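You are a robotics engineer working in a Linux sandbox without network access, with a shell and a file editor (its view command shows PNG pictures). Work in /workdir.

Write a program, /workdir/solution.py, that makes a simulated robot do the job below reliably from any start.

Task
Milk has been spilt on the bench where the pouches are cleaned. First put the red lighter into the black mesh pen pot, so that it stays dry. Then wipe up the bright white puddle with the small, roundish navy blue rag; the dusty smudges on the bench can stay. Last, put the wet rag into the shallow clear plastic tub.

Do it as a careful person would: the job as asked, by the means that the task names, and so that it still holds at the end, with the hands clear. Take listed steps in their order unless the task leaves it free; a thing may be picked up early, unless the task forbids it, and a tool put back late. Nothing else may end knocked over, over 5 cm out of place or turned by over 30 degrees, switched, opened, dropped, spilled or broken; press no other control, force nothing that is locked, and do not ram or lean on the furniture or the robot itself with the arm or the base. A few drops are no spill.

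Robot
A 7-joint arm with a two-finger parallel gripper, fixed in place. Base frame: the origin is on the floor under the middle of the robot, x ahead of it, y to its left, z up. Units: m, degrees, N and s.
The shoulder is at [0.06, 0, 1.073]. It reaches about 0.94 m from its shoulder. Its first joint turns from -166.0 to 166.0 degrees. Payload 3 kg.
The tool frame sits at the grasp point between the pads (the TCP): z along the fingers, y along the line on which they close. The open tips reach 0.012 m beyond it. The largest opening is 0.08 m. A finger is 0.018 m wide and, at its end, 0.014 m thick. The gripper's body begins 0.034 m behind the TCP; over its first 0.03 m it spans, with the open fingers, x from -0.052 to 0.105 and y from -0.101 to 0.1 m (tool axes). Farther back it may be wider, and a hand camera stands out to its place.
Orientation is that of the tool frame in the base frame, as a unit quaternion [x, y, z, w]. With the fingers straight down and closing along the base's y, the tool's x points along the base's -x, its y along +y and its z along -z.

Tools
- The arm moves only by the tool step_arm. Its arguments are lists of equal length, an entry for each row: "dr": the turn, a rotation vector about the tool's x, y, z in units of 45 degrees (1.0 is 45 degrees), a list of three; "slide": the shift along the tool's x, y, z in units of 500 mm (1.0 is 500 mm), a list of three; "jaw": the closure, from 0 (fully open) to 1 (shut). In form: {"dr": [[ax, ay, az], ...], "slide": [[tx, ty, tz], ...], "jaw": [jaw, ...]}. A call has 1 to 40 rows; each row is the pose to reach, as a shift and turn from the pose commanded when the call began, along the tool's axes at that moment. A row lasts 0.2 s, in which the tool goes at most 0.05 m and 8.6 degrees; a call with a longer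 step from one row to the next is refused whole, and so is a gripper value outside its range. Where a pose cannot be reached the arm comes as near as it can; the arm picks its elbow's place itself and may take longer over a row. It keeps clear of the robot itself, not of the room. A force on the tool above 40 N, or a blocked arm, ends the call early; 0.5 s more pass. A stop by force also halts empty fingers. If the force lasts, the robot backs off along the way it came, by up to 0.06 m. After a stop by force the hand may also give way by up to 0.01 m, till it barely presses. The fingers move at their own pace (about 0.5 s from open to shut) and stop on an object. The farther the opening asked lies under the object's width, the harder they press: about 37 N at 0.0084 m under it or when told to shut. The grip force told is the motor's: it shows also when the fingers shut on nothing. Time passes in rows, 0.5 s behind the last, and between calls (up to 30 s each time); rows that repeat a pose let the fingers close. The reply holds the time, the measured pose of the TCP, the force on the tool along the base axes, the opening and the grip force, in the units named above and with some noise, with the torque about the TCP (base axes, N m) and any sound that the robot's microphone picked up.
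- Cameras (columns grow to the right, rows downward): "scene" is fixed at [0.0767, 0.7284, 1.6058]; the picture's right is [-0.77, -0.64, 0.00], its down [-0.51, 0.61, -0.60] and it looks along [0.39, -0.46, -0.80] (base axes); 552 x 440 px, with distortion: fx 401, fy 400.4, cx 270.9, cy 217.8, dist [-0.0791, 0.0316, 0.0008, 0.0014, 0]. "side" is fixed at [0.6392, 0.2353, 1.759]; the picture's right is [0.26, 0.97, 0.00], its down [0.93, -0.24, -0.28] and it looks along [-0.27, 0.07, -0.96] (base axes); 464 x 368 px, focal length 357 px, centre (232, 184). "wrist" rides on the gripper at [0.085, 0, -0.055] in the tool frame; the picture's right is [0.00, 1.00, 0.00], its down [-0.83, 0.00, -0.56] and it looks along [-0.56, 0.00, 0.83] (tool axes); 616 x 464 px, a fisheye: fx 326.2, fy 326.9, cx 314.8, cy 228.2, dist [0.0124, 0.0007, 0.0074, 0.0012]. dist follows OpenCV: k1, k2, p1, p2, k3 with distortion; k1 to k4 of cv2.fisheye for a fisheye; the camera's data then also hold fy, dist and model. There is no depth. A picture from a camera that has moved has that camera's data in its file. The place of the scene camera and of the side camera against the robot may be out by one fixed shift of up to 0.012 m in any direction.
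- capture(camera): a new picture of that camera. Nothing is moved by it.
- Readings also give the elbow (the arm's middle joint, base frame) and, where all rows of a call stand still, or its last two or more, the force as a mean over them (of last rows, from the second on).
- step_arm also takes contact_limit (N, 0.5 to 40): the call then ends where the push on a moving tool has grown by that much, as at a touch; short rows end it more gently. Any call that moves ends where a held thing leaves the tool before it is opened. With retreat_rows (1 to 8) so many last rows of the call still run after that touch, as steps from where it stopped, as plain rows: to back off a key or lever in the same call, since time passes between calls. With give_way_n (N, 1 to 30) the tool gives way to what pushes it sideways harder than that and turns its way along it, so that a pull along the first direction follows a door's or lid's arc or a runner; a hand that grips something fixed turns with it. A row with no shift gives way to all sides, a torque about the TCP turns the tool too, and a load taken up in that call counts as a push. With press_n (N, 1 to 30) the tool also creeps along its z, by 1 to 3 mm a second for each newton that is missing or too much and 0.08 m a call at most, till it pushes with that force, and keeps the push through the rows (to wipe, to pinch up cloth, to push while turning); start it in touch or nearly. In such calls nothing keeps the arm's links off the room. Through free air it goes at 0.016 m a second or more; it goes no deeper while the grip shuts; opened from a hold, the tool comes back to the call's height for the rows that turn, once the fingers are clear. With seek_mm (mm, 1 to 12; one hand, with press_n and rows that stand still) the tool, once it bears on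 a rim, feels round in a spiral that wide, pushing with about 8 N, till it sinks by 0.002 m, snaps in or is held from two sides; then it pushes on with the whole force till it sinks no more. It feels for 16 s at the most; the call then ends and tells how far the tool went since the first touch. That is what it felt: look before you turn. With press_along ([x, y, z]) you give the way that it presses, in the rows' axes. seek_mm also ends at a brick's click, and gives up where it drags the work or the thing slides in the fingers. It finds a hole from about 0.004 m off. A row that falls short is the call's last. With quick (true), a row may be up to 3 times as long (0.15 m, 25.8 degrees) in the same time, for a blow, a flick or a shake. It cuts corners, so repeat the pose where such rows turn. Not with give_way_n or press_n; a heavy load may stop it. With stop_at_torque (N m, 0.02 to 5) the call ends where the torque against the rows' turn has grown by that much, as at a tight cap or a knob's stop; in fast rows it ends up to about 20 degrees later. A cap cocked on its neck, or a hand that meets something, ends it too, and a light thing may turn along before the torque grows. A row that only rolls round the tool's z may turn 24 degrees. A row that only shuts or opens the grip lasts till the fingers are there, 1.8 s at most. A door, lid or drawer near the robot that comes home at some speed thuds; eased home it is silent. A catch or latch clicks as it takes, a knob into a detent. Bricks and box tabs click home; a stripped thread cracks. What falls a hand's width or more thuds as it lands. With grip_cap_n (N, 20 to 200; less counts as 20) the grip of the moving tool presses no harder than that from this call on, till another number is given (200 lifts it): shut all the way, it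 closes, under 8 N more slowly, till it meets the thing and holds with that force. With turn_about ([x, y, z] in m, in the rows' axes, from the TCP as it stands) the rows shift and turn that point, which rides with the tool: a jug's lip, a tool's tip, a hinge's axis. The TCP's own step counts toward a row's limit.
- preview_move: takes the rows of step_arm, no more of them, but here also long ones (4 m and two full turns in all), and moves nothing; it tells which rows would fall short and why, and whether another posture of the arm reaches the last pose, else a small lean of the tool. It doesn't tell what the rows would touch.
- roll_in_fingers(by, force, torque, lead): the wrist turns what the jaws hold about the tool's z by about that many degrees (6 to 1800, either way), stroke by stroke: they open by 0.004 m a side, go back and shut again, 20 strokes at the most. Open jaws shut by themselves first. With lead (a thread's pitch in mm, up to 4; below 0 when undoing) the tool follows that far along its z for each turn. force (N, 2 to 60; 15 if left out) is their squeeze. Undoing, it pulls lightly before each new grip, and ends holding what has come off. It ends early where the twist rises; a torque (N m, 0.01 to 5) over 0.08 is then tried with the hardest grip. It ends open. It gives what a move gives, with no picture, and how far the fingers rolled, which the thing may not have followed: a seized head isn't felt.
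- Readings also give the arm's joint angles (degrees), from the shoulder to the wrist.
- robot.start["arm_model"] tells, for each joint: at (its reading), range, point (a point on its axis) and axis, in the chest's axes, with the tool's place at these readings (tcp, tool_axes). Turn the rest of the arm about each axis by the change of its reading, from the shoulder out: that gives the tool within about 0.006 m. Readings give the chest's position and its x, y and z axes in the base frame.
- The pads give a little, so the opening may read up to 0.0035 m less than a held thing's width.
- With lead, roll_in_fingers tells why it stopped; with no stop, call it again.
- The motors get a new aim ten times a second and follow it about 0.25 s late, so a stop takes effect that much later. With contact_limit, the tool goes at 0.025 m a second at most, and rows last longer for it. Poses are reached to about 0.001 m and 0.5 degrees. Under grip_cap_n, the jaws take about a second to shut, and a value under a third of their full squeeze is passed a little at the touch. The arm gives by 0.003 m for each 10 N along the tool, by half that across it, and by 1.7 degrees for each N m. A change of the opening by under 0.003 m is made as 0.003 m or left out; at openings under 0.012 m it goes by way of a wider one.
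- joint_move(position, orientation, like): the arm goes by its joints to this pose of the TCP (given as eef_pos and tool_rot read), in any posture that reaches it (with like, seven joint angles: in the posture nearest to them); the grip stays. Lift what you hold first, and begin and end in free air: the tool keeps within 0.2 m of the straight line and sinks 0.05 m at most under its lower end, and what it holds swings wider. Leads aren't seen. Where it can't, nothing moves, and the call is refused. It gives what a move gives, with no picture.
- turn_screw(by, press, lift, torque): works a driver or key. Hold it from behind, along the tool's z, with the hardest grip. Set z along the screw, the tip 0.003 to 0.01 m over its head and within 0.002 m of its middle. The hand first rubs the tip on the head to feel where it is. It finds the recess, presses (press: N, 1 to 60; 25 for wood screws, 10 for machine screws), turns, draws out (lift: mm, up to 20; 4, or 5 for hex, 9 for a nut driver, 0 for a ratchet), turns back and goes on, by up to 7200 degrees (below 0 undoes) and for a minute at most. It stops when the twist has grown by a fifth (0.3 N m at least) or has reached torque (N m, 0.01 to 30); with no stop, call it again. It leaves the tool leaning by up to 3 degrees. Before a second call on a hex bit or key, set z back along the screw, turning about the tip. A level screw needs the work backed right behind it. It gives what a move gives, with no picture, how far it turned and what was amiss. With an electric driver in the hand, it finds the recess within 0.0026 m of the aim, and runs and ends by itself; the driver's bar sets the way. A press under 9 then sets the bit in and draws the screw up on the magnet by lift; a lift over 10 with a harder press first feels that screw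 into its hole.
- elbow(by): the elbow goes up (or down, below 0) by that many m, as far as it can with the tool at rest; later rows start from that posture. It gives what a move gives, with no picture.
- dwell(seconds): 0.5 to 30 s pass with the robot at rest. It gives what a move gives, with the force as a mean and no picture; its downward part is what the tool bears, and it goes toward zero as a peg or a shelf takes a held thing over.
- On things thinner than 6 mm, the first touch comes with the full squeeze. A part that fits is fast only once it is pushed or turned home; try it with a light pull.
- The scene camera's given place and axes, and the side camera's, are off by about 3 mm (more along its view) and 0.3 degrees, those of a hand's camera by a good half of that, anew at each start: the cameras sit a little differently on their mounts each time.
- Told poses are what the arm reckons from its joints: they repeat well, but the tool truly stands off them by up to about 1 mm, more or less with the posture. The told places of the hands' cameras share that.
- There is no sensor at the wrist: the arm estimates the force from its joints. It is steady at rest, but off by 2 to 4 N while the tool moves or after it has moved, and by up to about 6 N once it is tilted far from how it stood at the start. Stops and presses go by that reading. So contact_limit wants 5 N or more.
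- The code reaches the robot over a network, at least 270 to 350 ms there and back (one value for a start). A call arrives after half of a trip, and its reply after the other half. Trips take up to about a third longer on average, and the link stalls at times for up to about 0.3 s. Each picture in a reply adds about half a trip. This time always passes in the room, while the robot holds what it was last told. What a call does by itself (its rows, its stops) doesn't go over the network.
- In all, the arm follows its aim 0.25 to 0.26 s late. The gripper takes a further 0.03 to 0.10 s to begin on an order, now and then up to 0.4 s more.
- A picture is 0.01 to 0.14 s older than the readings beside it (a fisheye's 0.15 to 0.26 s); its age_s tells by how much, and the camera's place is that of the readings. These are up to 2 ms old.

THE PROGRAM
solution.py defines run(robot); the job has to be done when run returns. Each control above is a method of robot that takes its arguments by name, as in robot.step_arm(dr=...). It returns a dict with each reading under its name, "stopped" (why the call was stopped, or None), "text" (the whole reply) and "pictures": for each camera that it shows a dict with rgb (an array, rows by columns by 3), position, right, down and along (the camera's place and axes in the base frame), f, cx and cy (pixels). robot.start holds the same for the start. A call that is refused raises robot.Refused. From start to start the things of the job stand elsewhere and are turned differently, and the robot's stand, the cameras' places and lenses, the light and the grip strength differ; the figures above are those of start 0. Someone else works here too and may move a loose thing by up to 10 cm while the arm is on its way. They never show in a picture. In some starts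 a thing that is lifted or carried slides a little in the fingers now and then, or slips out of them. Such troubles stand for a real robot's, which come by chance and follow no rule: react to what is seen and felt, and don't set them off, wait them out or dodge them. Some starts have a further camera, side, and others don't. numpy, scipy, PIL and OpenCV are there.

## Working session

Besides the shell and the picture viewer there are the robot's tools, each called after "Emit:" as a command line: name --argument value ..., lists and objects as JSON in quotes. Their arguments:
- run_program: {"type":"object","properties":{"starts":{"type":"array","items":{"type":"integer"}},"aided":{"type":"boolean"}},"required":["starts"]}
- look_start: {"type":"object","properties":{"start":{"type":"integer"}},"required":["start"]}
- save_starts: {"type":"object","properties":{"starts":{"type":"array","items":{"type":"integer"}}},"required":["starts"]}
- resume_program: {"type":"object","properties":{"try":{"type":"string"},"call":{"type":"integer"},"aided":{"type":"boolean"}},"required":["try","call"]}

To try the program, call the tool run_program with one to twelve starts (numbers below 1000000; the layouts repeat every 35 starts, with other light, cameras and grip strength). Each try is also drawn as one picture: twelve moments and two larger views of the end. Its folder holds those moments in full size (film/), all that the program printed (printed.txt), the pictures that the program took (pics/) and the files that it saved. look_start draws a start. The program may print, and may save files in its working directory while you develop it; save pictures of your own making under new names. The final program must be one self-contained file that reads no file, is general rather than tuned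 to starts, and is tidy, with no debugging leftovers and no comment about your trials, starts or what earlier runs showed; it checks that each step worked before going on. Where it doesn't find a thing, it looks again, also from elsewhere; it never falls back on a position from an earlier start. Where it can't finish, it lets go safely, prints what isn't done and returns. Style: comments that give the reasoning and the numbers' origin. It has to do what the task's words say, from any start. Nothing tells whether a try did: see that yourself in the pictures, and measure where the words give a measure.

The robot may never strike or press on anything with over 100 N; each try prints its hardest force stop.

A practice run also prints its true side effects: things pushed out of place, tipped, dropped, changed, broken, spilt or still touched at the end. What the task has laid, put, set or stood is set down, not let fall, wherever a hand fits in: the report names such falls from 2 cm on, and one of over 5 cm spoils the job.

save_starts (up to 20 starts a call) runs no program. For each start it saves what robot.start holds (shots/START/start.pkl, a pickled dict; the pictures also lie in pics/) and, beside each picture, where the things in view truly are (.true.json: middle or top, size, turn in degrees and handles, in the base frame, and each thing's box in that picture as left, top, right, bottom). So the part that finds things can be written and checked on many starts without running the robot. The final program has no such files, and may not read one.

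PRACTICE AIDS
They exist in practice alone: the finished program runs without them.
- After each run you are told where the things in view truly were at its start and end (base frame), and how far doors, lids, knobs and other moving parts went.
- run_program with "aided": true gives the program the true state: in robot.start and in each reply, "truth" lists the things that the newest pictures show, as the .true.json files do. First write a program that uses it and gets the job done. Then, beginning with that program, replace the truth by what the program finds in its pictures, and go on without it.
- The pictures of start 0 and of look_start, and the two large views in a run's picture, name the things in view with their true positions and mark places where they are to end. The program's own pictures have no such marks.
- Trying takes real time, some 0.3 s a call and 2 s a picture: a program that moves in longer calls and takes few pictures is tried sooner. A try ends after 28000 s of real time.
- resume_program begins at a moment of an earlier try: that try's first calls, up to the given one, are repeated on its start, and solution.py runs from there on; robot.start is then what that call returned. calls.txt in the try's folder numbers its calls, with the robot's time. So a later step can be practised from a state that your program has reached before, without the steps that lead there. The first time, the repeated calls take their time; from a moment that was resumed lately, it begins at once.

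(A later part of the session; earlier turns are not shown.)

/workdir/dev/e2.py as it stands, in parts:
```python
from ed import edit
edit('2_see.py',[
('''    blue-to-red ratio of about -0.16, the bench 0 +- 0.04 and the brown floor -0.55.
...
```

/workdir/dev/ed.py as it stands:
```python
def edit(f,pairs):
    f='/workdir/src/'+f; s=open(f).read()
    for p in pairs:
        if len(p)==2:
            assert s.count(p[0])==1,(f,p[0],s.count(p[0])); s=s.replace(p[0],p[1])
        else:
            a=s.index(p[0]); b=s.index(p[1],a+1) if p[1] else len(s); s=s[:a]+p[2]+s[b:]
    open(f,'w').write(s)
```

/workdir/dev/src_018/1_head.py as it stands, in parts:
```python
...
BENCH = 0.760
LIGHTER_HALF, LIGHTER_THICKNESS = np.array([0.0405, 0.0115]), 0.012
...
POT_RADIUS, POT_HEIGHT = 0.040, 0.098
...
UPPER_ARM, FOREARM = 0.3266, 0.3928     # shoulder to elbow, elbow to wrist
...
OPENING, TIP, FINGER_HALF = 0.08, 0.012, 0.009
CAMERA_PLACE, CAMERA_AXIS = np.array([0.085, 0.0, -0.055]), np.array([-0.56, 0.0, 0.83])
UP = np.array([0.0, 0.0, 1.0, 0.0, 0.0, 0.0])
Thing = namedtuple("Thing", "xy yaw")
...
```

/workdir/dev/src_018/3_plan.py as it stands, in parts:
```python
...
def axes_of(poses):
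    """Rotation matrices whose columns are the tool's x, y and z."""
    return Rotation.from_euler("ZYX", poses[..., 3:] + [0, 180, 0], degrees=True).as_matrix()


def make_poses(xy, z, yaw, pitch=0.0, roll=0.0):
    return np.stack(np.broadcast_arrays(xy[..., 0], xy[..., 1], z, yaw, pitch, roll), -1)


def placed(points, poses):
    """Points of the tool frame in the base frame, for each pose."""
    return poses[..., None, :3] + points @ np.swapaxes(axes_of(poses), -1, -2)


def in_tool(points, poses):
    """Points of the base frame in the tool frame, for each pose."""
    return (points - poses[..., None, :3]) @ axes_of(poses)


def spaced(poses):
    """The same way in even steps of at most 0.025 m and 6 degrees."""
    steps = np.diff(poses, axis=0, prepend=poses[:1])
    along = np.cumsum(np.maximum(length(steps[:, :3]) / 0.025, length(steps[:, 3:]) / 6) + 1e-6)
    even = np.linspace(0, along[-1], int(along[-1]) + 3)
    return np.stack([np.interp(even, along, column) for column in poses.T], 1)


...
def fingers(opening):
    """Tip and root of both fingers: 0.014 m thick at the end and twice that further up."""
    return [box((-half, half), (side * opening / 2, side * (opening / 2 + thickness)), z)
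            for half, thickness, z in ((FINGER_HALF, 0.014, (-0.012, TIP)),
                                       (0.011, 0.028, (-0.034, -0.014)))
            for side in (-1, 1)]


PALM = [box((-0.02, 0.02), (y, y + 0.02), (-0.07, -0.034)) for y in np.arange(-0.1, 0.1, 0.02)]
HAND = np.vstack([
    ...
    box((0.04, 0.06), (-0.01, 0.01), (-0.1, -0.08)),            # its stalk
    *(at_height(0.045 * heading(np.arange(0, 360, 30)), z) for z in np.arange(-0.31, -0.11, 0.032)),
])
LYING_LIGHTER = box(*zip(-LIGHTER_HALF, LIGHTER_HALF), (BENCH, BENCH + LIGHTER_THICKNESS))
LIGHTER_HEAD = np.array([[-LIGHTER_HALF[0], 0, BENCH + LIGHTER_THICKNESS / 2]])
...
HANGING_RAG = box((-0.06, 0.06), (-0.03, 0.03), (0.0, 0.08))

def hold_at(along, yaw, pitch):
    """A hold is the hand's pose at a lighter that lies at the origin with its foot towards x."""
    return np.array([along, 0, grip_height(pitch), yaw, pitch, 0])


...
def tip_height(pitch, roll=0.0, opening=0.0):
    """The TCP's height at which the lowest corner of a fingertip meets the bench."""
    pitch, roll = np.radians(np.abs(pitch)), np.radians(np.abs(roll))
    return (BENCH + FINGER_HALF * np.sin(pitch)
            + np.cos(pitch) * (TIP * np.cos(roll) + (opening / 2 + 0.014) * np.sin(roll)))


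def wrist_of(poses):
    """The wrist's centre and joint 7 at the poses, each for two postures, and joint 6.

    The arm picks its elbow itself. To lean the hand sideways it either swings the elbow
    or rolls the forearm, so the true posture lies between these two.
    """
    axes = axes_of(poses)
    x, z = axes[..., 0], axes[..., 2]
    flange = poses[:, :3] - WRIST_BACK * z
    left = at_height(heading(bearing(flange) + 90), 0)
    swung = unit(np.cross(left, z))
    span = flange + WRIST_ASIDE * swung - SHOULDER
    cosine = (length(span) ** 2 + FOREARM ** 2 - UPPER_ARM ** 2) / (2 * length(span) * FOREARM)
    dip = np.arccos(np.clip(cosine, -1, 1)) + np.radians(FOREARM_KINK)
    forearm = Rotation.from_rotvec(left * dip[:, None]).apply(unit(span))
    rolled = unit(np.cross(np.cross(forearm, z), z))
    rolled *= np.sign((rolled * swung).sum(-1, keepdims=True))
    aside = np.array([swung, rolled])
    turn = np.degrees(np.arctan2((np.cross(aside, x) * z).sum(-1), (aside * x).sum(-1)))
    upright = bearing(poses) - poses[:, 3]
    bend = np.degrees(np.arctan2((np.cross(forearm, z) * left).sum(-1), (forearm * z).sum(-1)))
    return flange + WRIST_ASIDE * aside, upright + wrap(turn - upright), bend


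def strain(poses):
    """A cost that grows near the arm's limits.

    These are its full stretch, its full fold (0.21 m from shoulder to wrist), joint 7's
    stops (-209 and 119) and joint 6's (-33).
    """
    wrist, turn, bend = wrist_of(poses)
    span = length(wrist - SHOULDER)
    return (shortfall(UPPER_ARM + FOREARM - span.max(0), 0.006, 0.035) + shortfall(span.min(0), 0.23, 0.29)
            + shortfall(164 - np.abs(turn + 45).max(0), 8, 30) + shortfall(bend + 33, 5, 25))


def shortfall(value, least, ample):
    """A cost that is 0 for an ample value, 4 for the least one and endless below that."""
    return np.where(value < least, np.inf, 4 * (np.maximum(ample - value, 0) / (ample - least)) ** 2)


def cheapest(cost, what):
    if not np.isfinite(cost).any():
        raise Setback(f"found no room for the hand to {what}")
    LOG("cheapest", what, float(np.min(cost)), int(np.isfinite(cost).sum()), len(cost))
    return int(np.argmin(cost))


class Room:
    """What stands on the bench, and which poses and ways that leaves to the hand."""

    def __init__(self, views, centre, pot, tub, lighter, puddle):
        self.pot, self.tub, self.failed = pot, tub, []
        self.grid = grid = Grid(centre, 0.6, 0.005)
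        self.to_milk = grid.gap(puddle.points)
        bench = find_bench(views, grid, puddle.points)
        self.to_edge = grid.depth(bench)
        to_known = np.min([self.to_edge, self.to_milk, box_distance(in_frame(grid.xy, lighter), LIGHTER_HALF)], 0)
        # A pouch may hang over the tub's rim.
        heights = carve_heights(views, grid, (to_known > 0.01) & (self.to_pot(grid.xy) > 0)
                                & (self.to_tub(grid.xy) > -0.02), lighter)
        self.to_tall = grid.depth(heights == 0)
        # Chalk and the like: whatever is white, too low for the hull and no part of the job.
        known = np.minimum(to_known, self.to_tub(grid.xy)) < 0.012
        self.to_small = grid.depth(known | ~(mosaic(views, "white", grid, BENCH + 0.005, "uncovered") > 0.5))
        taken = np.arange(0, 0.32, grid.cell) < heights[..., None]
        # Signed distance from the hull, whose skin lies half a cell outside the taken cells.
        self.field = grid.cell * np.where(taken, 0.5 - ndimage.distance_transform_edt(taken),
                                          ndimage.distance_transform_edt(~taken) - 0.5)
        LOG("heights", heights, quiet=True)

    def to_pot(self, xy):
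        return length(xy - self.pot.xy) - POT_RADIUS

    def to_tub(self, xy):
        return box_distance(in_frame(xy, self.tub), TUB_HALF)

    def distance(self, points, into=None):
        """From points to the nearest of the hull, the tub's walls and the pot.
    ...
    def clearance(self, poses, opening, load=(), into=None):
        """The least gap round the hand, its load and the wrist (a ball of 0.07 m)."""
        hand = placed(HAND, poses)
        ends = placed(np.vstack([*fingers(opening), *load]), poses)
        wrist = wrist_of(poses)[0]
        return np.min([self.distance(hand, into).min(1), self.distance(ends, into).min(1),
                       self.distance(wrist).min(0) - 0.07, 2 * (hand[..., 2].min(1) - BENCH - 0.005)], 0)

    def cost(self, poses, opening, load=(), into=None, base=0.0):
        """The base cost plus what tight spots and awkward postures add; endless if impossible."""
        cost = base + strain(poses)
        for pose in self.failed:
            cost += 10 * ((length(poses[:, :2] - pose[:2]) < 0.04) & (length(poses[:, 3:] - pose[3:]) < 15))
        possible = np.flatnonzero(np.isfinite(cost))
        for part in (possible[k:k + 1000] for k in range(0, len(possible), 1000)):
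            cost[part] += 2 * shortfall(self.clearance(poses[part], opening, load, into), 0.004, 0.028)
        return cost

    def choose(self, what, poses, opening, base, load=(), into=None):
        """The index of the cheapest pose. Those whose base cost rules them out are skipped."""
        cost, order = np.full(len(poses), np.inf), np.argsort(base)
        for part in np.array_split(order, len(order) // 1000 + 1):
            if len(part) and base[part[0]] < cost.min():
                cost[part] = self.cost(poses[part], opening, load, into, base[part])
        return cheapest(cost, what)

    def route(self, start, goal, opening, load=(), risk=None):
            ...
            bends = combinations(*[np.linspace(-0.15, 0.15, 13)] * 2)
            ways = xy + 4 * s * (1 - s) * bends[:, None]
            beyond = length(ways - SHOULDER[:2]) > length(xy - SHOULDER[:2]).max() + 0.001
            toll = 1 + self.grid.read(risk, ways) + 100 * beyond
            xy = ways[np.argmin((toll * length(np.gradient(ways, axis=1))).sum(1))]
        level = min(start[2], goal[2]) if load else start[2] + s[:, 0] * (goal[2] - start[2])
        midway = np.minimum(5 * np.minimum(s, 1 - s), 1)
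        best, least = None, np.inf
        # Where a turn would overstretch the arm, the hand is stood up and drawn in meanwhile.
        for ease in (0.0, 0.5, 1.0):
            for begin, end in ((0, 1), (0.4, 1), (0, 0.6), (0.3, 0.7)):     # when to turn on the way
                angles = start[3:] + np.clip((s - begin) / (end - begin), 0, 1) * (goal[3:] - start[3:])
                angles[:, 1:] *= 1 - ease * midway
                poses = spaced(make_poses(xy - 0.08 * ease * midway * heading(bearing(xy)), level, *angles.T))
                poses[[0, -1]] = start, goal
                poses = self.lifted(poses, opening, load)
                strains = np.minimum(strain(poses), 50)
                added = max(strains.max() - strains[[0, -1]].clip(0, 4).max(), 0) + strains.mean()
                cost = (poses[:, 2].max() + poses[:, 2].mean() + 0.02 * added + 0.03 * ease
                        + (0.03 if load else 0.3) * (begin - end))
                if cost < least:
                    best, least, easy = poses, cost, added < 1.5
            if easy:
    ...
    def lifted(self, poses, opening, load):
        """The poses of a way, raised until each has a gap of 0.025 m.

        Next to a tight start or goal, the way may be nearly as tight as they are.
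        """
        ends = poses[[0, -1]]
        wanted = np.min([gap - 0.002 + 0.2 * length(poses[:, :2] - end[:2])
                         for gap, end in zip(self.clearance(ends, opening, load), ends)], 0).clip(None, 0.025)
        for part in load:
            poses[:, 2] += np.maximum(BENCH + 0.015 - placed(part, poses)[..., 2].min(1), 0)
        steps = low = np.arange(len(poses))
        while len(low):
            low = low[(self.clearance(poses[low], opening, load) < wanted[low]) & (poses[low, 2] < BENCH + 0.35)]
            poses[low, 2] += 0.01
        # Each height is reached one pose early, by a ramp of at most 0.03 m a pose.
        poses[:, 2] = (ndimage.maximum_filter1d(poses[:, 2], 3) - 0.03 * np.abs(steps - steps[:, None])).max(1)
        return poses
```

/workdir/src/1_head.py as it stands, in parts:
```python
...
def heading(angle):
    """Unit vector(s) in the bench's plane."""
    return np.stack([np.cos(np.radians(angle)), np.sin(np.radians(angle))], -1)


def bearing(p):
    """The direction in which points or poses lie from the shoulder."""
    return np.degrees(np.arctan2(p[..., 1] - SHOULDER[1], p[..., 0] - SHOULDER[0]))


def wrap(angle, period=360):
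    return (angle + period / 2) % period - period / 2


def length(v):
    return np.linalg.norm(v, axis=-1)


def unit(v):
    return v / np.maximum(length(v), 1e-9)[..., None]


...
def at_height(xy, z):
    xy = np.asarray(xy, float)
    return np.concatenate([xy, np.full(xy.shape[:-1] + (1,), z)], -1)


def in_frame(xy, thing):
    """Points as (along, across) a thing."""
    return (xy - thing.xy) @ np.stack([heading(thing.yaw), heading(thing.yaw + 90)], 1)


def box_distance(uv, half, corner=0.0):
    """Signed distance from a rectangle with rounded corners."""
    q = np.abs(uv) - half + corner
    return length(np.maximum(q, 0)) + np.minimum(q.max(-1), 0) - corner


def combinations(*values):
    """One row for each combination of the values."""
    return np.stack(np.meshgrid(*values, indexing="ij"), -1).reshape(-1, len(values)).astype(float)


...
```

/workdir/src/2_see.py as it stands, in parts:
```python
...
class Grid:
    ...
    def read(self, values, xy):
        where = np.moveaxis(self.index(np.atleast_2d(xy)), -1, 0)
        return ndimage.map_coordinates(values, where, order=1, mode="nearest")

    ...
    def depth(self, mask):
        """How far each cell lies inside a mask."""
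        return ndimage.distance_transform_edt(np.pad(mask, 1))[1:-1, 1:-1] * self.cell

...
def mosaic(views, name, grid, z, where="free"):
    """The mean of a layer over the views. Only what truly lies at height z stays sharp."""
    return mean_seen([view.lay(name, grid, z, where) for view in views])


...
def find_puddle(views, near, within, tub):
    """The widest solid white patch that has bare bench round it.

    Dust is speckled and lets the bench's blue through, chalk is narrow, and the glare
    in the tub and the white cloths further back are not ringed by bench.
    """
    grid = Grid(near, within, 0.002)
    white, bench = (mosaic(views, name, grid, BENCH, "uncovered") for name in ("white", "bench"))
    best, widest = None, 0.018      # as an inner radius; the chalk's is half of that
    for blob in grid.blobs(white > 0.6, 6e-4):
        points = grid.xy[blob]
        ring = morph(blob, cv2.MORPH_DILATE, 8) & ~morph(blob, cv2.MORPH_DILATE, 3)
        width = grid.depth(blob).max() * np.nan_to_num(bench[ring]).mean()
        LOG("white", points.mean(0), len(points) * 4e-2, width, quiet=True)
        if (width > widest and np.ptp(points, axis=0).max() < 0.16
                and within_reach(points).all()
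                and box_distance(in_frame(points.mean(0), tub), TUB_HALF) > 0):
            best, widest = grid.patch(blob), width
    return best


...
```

```bash
cd /workdir/dev && cat > e3.py <<'EOF'
from ed import edit
edit('2_see.py',[("# as an inner radius; the chalk's is half of that","# the least inner radius of a puddle")])
edit('3_plan.py',[
('''            for half, thickness, z in ((FINGER_HALF, 0.014, (-0.012, TIP)),
''','''            for half, thickness, z in ((FINGER_HALF, FINGER_THICKNESS, (-0.012, TIP)),
'''),
('''PALM = [''','''# The hand's shape in the tool frame. PALM is in slices, since the fisheye bends long edges.
PALM = ['''),
('''    *(at_height(0.045 * heading(np.arange(0, 360, 30)), z) for z in np.arange(-0.31, -0.11, 0.032)),
''','''    *(at_height(0.045 * heading(np.arange(0, 360, 30)), z)      # the arm's last link
      for z in np.arange(-0.31, -0.11, 0.032)),
'''),
('''def hold_at(''','''def wrist_of''','''def tip_height(pitch):
    """The TCP's height at which the lowest corner of a fingertip meets the bench."""
    return BENCH + heading(np.abs(pitch)) @ [TIP, FINGER_HALF]


def grip_height(pitch):
    """As low as the tips go without touching: the pose may be off by 1 mm."""
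    return tip_height(pitch) + 0.0018


def hold_at(along, yaw, pitch):
    """A hold is the hand's pose at a lighter that lies at the origin with its foot towards x."""
    return np.array([along, 0, grip_height(pitch), yaw, pitch, 0])


'''),
('''    return (shortfall(UPPER_ARM''','''def shortfall''','''    return (shortfall(UPPER_ARM + FOREARM - span.max(0), 0.006, 0.035)
            + shortfall(span.min(0), 0.23, 0.29)
            + shortfall(np.minimum(turn + 209, 119 - turn).min(0), 8, 30)
            + shortfall(bend + 33, 5, 25))


'''),
('''    """A cost that is 0 for an ample value, 4 for the least one and endless below that."""
    return np.where(value < least, np.inf, 4 * (np.maximum(ample - value, 0) / (ample - least)) ** 2)
''','''    """A cost that is 0 for an ample value, 4 for the least one and infinite below that."""
    share = np.maximum(ample - value, 0) / (ample - least)
    return np.where(value < least, np.inf, 4 * share ** 2)
'''),
('''    """What stands on the bench, and which poses and ways that leaves to the hand."""
''','''    """What stands on the bench, and which poses and ways that leaves to the hand.

    Names that begin with to_ are level distances: to the milk, to the bench's edge and so on.
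    """
'''),
('''        to_known = np.min([self.to_edge, self.to_milk, box_distance(in_frame(grid.xy, lighter), LIGHTER_HALF)], 0)
''','''        to_lighter = box_distance(in_frame(grid.xy, lighter), LIGHTER_HALF)
        to_known = np.min([self.to_edge, self.to_milk, to_lighter], 0)
'''),
('''        self.to_small = grid.depth(known | ~(mosaic(views, "white", grid, BENCH + 0.005, "uncovered") > 0.5))
''','''        white = mosaic(views, "white", grid, BENCH + 0.005, "uncovered") > 0.5
        self.to_small = grid.depth(known | ~white)
'''),
('''        wrist = wrist_of(poses)[0]
''','''    def choose(''','''        wrist = wrist_of(poses)[0]
        # The bench's height is known well, so half the usual gap will do there.
        return np.min([self.distance(hand, into).min(1), self.distance(ends, into).min(1),
                       self.distance(wrist).min(0) - 0.07,
                       2 * (hand[..., 2].min(1) - BENCH - 0.005)], 0)

    def cost(self, poses, opening, load=(), into=None, base=0.0):
        """The base cost plus what awkward postures, earlier failures and tight spots add."""
        cost = base + strain(poses)
        for pose in self.failed:
            apart = poses - pose
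            cost += 10 * ((length(apart[:, :2]) < 0.04) & (length(apart[:, 3:]) < 15))
        possible = np.flatnonzero(np.isfinite(cost))
        for part in (possible[k:k + 1000] for k in range(0, len(possible), 1000)):
            gap = self.clearance(poses[part], opening, load, into)
            cost[part] += 2 * shortfall(gap, 0.004, 0.028)      # the hull is good to about a cell
        return cost

'''),
('''        # Where a turn would overstretch the arm, the hand is stood up and drawn in meanwhile.
''','''        # Where a turn would overstretch the arm, the hand is stood up and drawn in meanwhile.
        # Of the ways, the lowest is best; strain and hasty turning are counted as height.
'''),
('''                angles = start[3:] + np.clip((s - begin) / (end - begin), 0, 1) * (goal[3:] - start[3:])
''','''                poses[[0, -1]]''','''                turned = np.clip((s - begin) / (end - begin), 0, 1)
                angles = start[3:] + turned * (goal[3:] - start[3:])
                angles[:, 1:] *= 1 - ease * midway
                inward = 0.08 * ease * midway * heading(bearing(xy))
                poses = spaced(make_poses(xy - inward, level, *angles.T))
'''),
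('''        wanted = np.min([gap''',None,'''        wanted = np.min([gap - 0.002 + 0.2 * length(poses[:, :2] - end[:2])
                         for gap, end in zip(self.clearance(ends, opening, load), ends)], 0)
        wanted = np.minimum(wanted, 0.025)
        for part in load:
            poses[:, 2] += np.maximum(BENCH + 0.015 - placed(part, poses)[..., 2].min(1), 0)
        steps = low = np.arange(len(poses))
        while len(low):
            tight = self.clearance(poses[low], opening, load) < wanted[low]
            low = low[tight & (poses[low, 2] < BENCH + 0.35)]
            poses[low, 2] += 0.01
        # Each height is reached one pose early, by a ramp of at most 0.03 m a pose.
        ramps = ndimage.maximum_filter1d(poses[:, 2], 3) - 0.03 * np.abs(steps - steps[:, None])
        poses[:, 2] = ramps.max(1)
        return poses
'''),
])
EOF
python e3.py; awk 'length>100' ../src/3_*.py | grep -v LOG
cat > ../src/4_grips.py <<'EOF'
# ---------------------------------------------------------------------------- choice of poses

FOOT_GRIP = LIGHTER_HALF[0] - 0.008     # from the lighter's middle; the pads just cover its foot
LIGHTER_OPENING = 0.04                  # 0.008 m of play on either side
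RAG_OPENING = 0.048                     # gathers a fold as high as the pads
TUB_OPENING = 0.012                     # with the fingers' roots, that fills the tub's width
RAG_CARRY = BENCH + 0.115               # the hanging rag then clears the bench by 0.035 m

Grip = namedtuple("Grip", "pose opening hold cost")
Nudge = namedtuple("Nudge", "start end cost")


def yaws_at(xy, step=15):
    """The yaws that joint 7 allows over a place."""
    return bearing(xy) + np.arange(-105, 196, step)


def camera_pose(room, angles, eye, target, load=()):
    """A pose from which the hand camera, at or near eye, has the target in its middle.

    Of such poses, one near the given yaw, pitch and roll is preferred.
    """
    pull, yaw, pitch, roll = combinations(np.arange(0, 0.2, 0.025), yaws_at(eye),
                                          range(-10, 41, 10), range(-20, 21, 10)).T
    poses = make_poses(eye[:2] - pull[:, None] * heading(bearing(eye)), eye[2], yaw, pitch, roll)
    axes = axes_of(poses)
    miss = np.degrees(length(axes @ CAMERA_AXIS - unit(at_height(target, BENCH) - poses[:, :3])))
    poses[:, :3] -= axes @ CAMERA_PLACE
    cost = (miss / 14) ** 2 + pull / 0.01 + length(poses[:, 3:] - angles) / 60 + (roll / 25) ** 2
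    if room is None:
        return poses[cheapest(cost + strain(poses), "look")]
    return poses[room.choose("look", poses, OPENING, cost, load)]


def bench_cost(room, rag, poses, opening, base):
    """The cost of poses with the fingertips on the bench, clear of milk, rag and chalk."""
    tips = placed(np.vstack(fingers(opening)[:2]), poses)[..., :2]
    spare = np.min([room.to_milk, room.to_small, room.grid.gap(rag.points)], 0)
    base = base + 3 * shortfall(room.grid.read(spare, tips).min(1), -0.001, 0.012)
    return room.cost(poses, opening, base=base)


def foot_grips(room, rag, xy, yaw, pitch):
    """Poses that take lighters by the foot, leaning over it, and their costs.

    The fingers do not fit into the pot. Held like this and tilted the other way, the
    lighter reaches down inside it by nearly its whole length, and its key is not touched.
    At a lean of 38 degrees the back of the hand nears the bench.
    """
    poses = make_poses(xy + FOOT_GRIP * heading(yaw), grip_height(pitch), yaw, pitch)
    return poses, bench_cost(room, rag, poses, LIGHTER_OPENING, (38 - pitch) / 6)


def plan_foot_grip(room, rag, lighter):
    yaw, pitch = combinations(lighter.yaw + np.array([-360, 0, 360]), range(20, 39, 3)).T
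    poses, cost = foot_grips(room, rag, lighter.xy, yaw, pitch)
    k = np.argmin(cost)
    return Grip(poses[k], LIGHTER_OPENING, hold_at(FOOT_GRIP, 0, pitch[k]), cost[k])


def lying_cost(room, spare, xy, yaw):
    """The cost of shoving the lighter to these middles and yaws, given a map of spare room."""
    along = np.linspace(-1, 1, 5)[:, None] * LIGHTER_HALF[0]
    spine = xy[..., None, :] + along * heading(yaw)[..., None, :]
    return shortfall(room.grid.read(spare, spine).min(-1) - LIGHTER_HALF[1], 0.0045, 0.0185)


def plan_plain_grip(room, rag, lighter):
    """Any grip that lifts the lighter and keeps off its head.

    Beside a pouch the jaws may have to come down askew; they then swing it into line.
    """
    along, skew, flip, pitch = combinations([0.0, 0.012, 0.024], range(-30, 31, 10),
                                            range(-360, 361, 180), range(-20, 31, 10)).T
    xy, yaw = lighter.xy + along[:, None] * heading(lighter.yaw), lighter.yaw + skew
    poses = make_poses(xy, grip_height(pitch), yaw + flip, pitch)
    spare = np.minimum(room.to_milk, room.to_tall)
    swing = lying_cost(room, spare, xy - along[:, None] * heading(yaw), yaw)
    cost = (skew / 20) ** 2 + (pitch / 20) ** 2 + along / 0.03 + np.where(skew, 2 * swing, 0)
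    # At 30 degrees askew, the lighter takes up 0.012 m more between the pads.
    openings = LIGHTER_OPENING + 0.012 * (np.abs(skew) > 10)
    for opening in np.unique(openings):
        same = openings == opening
        cost[same] = bench_cost(room, rag, poses[same], opening, cost[same])
    k = np.argmin(cost)
    return Grip(poses[k], openings[k], hold_at(along[k], flip[k], pitch[k]), cost[k])


def plan_nudge(room, rag, lighter):
    """A sideways push with the shut fingertips after which the lighter can be gripped."""
    spare = np.min([room.to_milk, room.to_small, room.to_edge, room.to_tall,
                    room.to_pot(room.grid.xy)], 0)
    skew, flip, pitch = combinations(range(-30, 31, 10), range(-360, 361, 180), range(-28, 29, 7)).T
    # The tips come down 0.003 m short of the lighter's flank.
    behind = LIGHTER_HALF[1] + 0.003 + np.abs(heading(skew)) @ [FINGER_HALF, FINGER_THICKNESS]
    nudges = []
    for end, side, stroke in combinations([-1, 0, 1], [-1, 1], [0.02, 0.035]):
        way = lighter.yaw + 90 * side
        # Pushed at one end it turns, by about 1 degree a mm, and its middle goes half as far.
        pushed = Thing(lighter.xy + stroke / (1 + abs(end)) * heading(way),
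                       lighter.yaw + 1000 * stroke * end * side)
        xy = lighter.xy + 0.035 * end * heading(lighter.yaw) - behind[:, None] * heading(way)
        poses = make_poses(xy, grip_height(pitch), way + skew + flip, pitch)
        poses[:, :2] -= (axes_of(poses) @ [0, 0, TIP])[:, :2]
        after = plan_plain_grip(room, rag, pushed).cost / 2 + lying_cost(room, spare, *pushed)
        cost = bench_cost(room, rag, poses, 0.0, after + (skew / 30) ** 2 + (pitch / 40) ** 2)
        start, push = poses[np.argmin(cost)], np.pad((stroke + 0.003) * heading(way), (0, 4))
        nudges.append(Nudge(start, start + push, cost.min()))
    return min(nudges, key=lambda nudge: nudge.cost)


def plan_relay(room, rag, grip):
    """A pose that lays the held lighter on a dry, open spot, turned to suit the foot grip."""
    grid, load = room.grid, in_tool(LYING_LIGHTER, grip.hold)
    spare = np.min([room.to_edge, room.to_milk - 0.01, room.to_small, grid.gap(rag.points) + 0.01,
                    room.to_tub(grid.xy), room.to_pot(grid.xy)], 0)
    shift = np.arange(-0.24, 0.25, 0.03)
    options = combinations(grip.pose[0] + shift, grip.pose[1] + shift, yaws_at(grip.pose, 20))
    options = options[grid.read(spare, options[:, :2]) > 0.05]
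    poses = make_poses(options[:, :2], grip.pose[2], options[:, 2], grip.pose[4])
    middle = placed(load, poses).mean(1)[:, :2]
    easiest = bearing(middle) + 45      # the yaw in the middle of joint 7's range
    yaw = easiest + wrap(poses[:, 3] - grip.hold[3] - easiest)
    base = (foot_grips(room, rag, middle, yaw, 35)[1]
            + shortfall(grid.read(spare, middle), 0.045, 0.07)      # over half of its length
            + length(poses[:, :2] - grip.pose[:2]) / 0.06
            + np.abs(poses[:, 3] - grip.pose[3]) / 120)
    return poses[room.choose("lay the lighter down", poses, LIGHTER_OPENING, base, [load])]


def plan_pot_entry(room, start, hold):
    """The poses with the held lighter's head over the pot's middle, and with the fingertips in it.

    The fingertips have only 6 mm of play in the rim, so they go in at its very middle. The
    head may then hang aside by the pot's radius less its own, 0.026 m.
    """
    yaw, pitch = combinations(yaws_at(room.pot.xy), range(-54, 22, 3)).T
    poses = make_poses(room.pot.xy, BENCH + POT_HEIGHT, yaw, pitch)
    head = axes_of(poses) @ in_tool(LIGHTER_HEAD, hold)[0]
    over = poses + 0.03 * UP - np.pad(head, ((0, 0), (0, 3)))
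    poses[:, :2] -= (axes_of(poses) @ [0, 0, 0.003])[:, :2]
    straight = np.maximum(heading(yaw - bearing(poses))[:, 0], 0)   # a straight wrist steers badly
    base = (shortfall(-length(head[:, :2]), -0.026, -0.012) + shortfall(-head[:, 2], 0.04, 0.06)
            + np.minimum(strain(over), 4) + (pitch / 30) ** 2 + np.abs(yaw - start[3]) / 120
            + 2 * straight ** 4)
    k = room.choose("reach the pot", poses, 2 * LIGHTER_HALF[1], base, into="pot")
    return over[k], poses[k]


def plan_pinch(room, start, rag):
    """The pose in which the open fingertips stand on the rag, as near its middle as may be."""
    shift = np.linspace(-0.036, 0.036, 7)       # up to half of its radius
    dx, dy, yaw, pitch = combinations(shift, shift, yaws_at(rag.xy), range(-20, 21, 5)).T
    poses = make_poses(rag.xy + np.stack([dx, dy], 1), tip_height(pitch) + 0.002, yaw, pitch)
    tips = placed(np.array([[0, -RAG_OPENING / 2, TIP], [0, RAG_OPENING / 2, TIP]]), poses)
    off_cloth = room.grid.read(room.grid.gap(rag.points), tips[..., :2]).sum(1)
    base = ((np.hypot(dx, dy) / 0.012) ** 2 + (pitch / 10) ** 2 + np.abs(yaw - start[3]) / 240
            + np.abs(yaw - bearing(poses)) / 120 + off_cloth / 0.01)
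    # If the rag lies over the tub's rim, the wall must not get between or under the fingers.
    to_wall = room.to_tub(placed(np.vstack(fingers(RAG_OPENING) + fingers(0.0)), poses)[..., :2])
    base[np.maximum(to_wall.min(1), -to_wall.max(1)) < 0.003] = np.inf
    return poses[room.choose("take the rag", poses, RAG_OPENING, base, into="tub")]


def plan_wipe(room, start, milk):
    """Corners of the wiping path: over the landing, the landing, and three lanes over the milk."""
    centre = (milk.min(0) + milk.max(0)) / 2
    radius = length(milk - centre).max()
    # The rag spreads some 0.045 m round the fingers, and should land on dry bench.
    landing, end, lane = radius + 0.055, radius + 0.015, max(0.55 * radius, 0.012)
    pattern = np.array([(-landing - 0.025, 0), (-landing, 0), (end, 0), (end, lane),
                        (-end, lane), (-end, -lane), (end, -lane)])
    ways = bearing(centre) + np.arange(0, 360, 15)
    way, yaw, pitch = combinations(ways, yaws_at(centre), [-12, 0, 12]).T
    xy = centre + pattern @ heading(np.stack([way, way + 90], 1))
    paths = make_poses(xy, tip_height(pitch)[:, None] + 0.003, yaw[:, None], pitch[:, None])
    spare = np.min([room.grid.read(np.minimum(room.to_edge + 0.02, room.to_small), xy),
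                    room.to_pot(xy), room.to_tub(xy)], 0)
    edge_on = heading(way - yaw)[:, 0] ** 2     # the fold wipes widest going broadside on
    base = (shortfall(spare, 0.035, 0.09)
            + (3 * edge_on + np.abs(pitch) / 6 + np.abs(yaw - start[3]) / 120)[:, None])
    cost = room.cost(paths.reshape(-1, 6), 0.0, base=base.ravel()).reshape(base.shape).max(1)
    return paths[cheapest(cost, "wipe")]


def plan_glance(room, start, xy, top, risk):
    """A pose from which the camera sees a place past the hanging rag.

    The rag hides 20 degrees to either side and the picture ends at 54, so the place is put
    at 38 degrees: 0.15 m aside, with the camera 0.19 m and the TCP 0.135 m above it.
    """
    side, yaw, pitch = combinations([-0.15, 0.15], yaws_at(xy), [-10, 0, 10]).T
    poses = make_poses(xy + side[:, None] * heading(yaw + 90), top + 0.135, yaw, pitch)
    base = (length(poses[:, :2] - start[:2]) / 0.1 + np.abs(yaw - start[3]) / 60
            + np.abs(pitch) / 10 + room.grid.read(risk, poses[:, :2]) / 3)
    return poses[room.choose("look past the rag", poses, 0.0, base, [HANGING_RAG])]


def plan_put_aside(room, start, taken, risk):
    """A pose that lays the held thing on a harmless spot, just as it lay when it was taken."""
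    shift = np.arange(-0.3, 0.31, 0.04)
    options = combinations(start[0] + shift, start[1] + shift, yaws_at(start, 30))
    poses = make_poses(options[:, :2], taken[2], options[:, 2], taken[4])
    base = (room.grid.read(risk, options[:, :2]) + length(options[:, :2] - start[:2]) / 0.1
            + np.abs(options[:, 2] - start[3]) / 120)
    return poses[room.choose("put down what it holds", poses, LIGHTER_OPENING, base)]


def plan_tub_entry(room, start):
    """The pose that lays the rag on the tub's floor, with its fold along the tub if there is room.

    Laid across, the fold still goes in if its middle is taken right down. The crumpled
    cloth under the fingertips is about 0.012 m deep.
    """
    along, across, skew, flip, pitch, roll, rise = combinations(
        np.linspace(-0.03, 0.03, 7), [-0.007, 0, 0.007], range(-90, 90, 10), [-180, 0, 180],
        range(-36, 25, 12), [-12, 0, 12], [0, 0.008, 0.02, 0.035, 0.05]).T
    tub = room.tub
    yaw = bearing(tub.xy) + wrap(tub.yaw - bearing(tub.xy), 180) + flip + skew
    xy = tub.xy + along[:, None] * heading(tub.yaw) + across[:, None] * heading(tub.yaw + 90)
    poses = make_poses(xy, BENCH + TIP + 0.012 + rise, yaw, pitch, roll)
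    crosswise = heading(skew)[:, 1] ** 2
    base = (np.abs(along) / 0.008 + np.abs(across) / 0.003 + 10 * crosswise + (pitch / 18) ** 2
            + (roll / 12) ** 2 + rise / 0.008 * (1 + 3 * crosswise) + (rise / 0.02) ** 2
            + np.abs(yaw - start[3]) / 180)
    return poses[room.choose("reach the tub", poses, TUB_OPENING, base, into="tub")]
EOF
awk 'length>100' ../src/[45]_*.py | grep -v LOG
```

```text
            for begin, end in ((0, 1), (0.4, 1), (0, 0.6), (0.3, 0.7)):     # when to turn on the way
                                         orientation=Rotation.from_matrix(axes_of(pose)).as_quat().tolist()))
        """Rows of at most step m and 7 degrees through the poses; returns why it stopped, if it did."""
            count = max(length(pose[:3] - rows[-1][:3]) / step, max(turn, length(pose[3:] - rows[-1][3:])) / 7)
                dr=(Rotation.from_matrix(axes.T @ axes_of(part)).as_rotvec() / (np.pi / 4)).tolist(),
            if length(error[:2 if "press_n" in options else 3]) > 0.008 or length(wrap(error[3:])) > 3:
        while self.follow([pose], 0.005, contact_limit=6) and pose[2] + 0.002 < self.pose[2] < before - 0.003:
        return SHOULDER[:2] + EASY_REACH * heading(bearing(eye + along * (BENCH - eye[2]) / along[2]))
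        return View(self.robot.capture(camera="wrist")["pictures"]["wrist"], self.tint, hand, self.mount)
            self.travel(camera_pose(self.room, self.arm.pose[3:], at_height(xy, BENCH + 0.26), xy, self.load()))
            eye, target = (SHOULDER[:2] + (far + r) * heading(way + turn) for r in (out, out / 2 - 0.03))
                self.arm.follow([camera_pose(None, self.arm.pose[3:], at_height(xy, BENCH + 0.39), xy)], 0.045)
        for name, thing in zip(("pot", "tub", "lighter", "rag", "puddle"), (pot, tub, lighter, rag, puddle)):
                self.centre = SHOULDER[:2] + EASY_REACH * heading(bearing(self.centre) + next(self.detours))
        hazards += [(room.to_milk, 20), (room.to_tub(xy), 5)] if self.held == "lighter" else [(room.to_pot(xy), 20)]
        """A move that has to arrive. If it does not, poses like its goal are shunned from then on."""
        """Ends holding the lighter by its foot. Where there is no room for that, it is moved first."""
            if hold is None or length(np.ptp(in_tool(LIGHTER_HEAD, np.array([hold, self.grip.hold])), axis=0)) < 0.012:
        milk = milk_in(self.look_at(self.puddle.xy), grid) & clear & (grid.gap(self.puddle.points) < 0.06)
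        # Drops count from 2 mm across. One under 7 mm that outlasts four passes is a mark on the bench.
        stopped = arm.follow([pose + (arm.pose[2] - pose[2]) * UP for pose in lanes], 0.015, press_n=5)
    steps = [("finding the things", job.survey, 6), ("the lighter into the pot", job.stow_lighter, 8),
```

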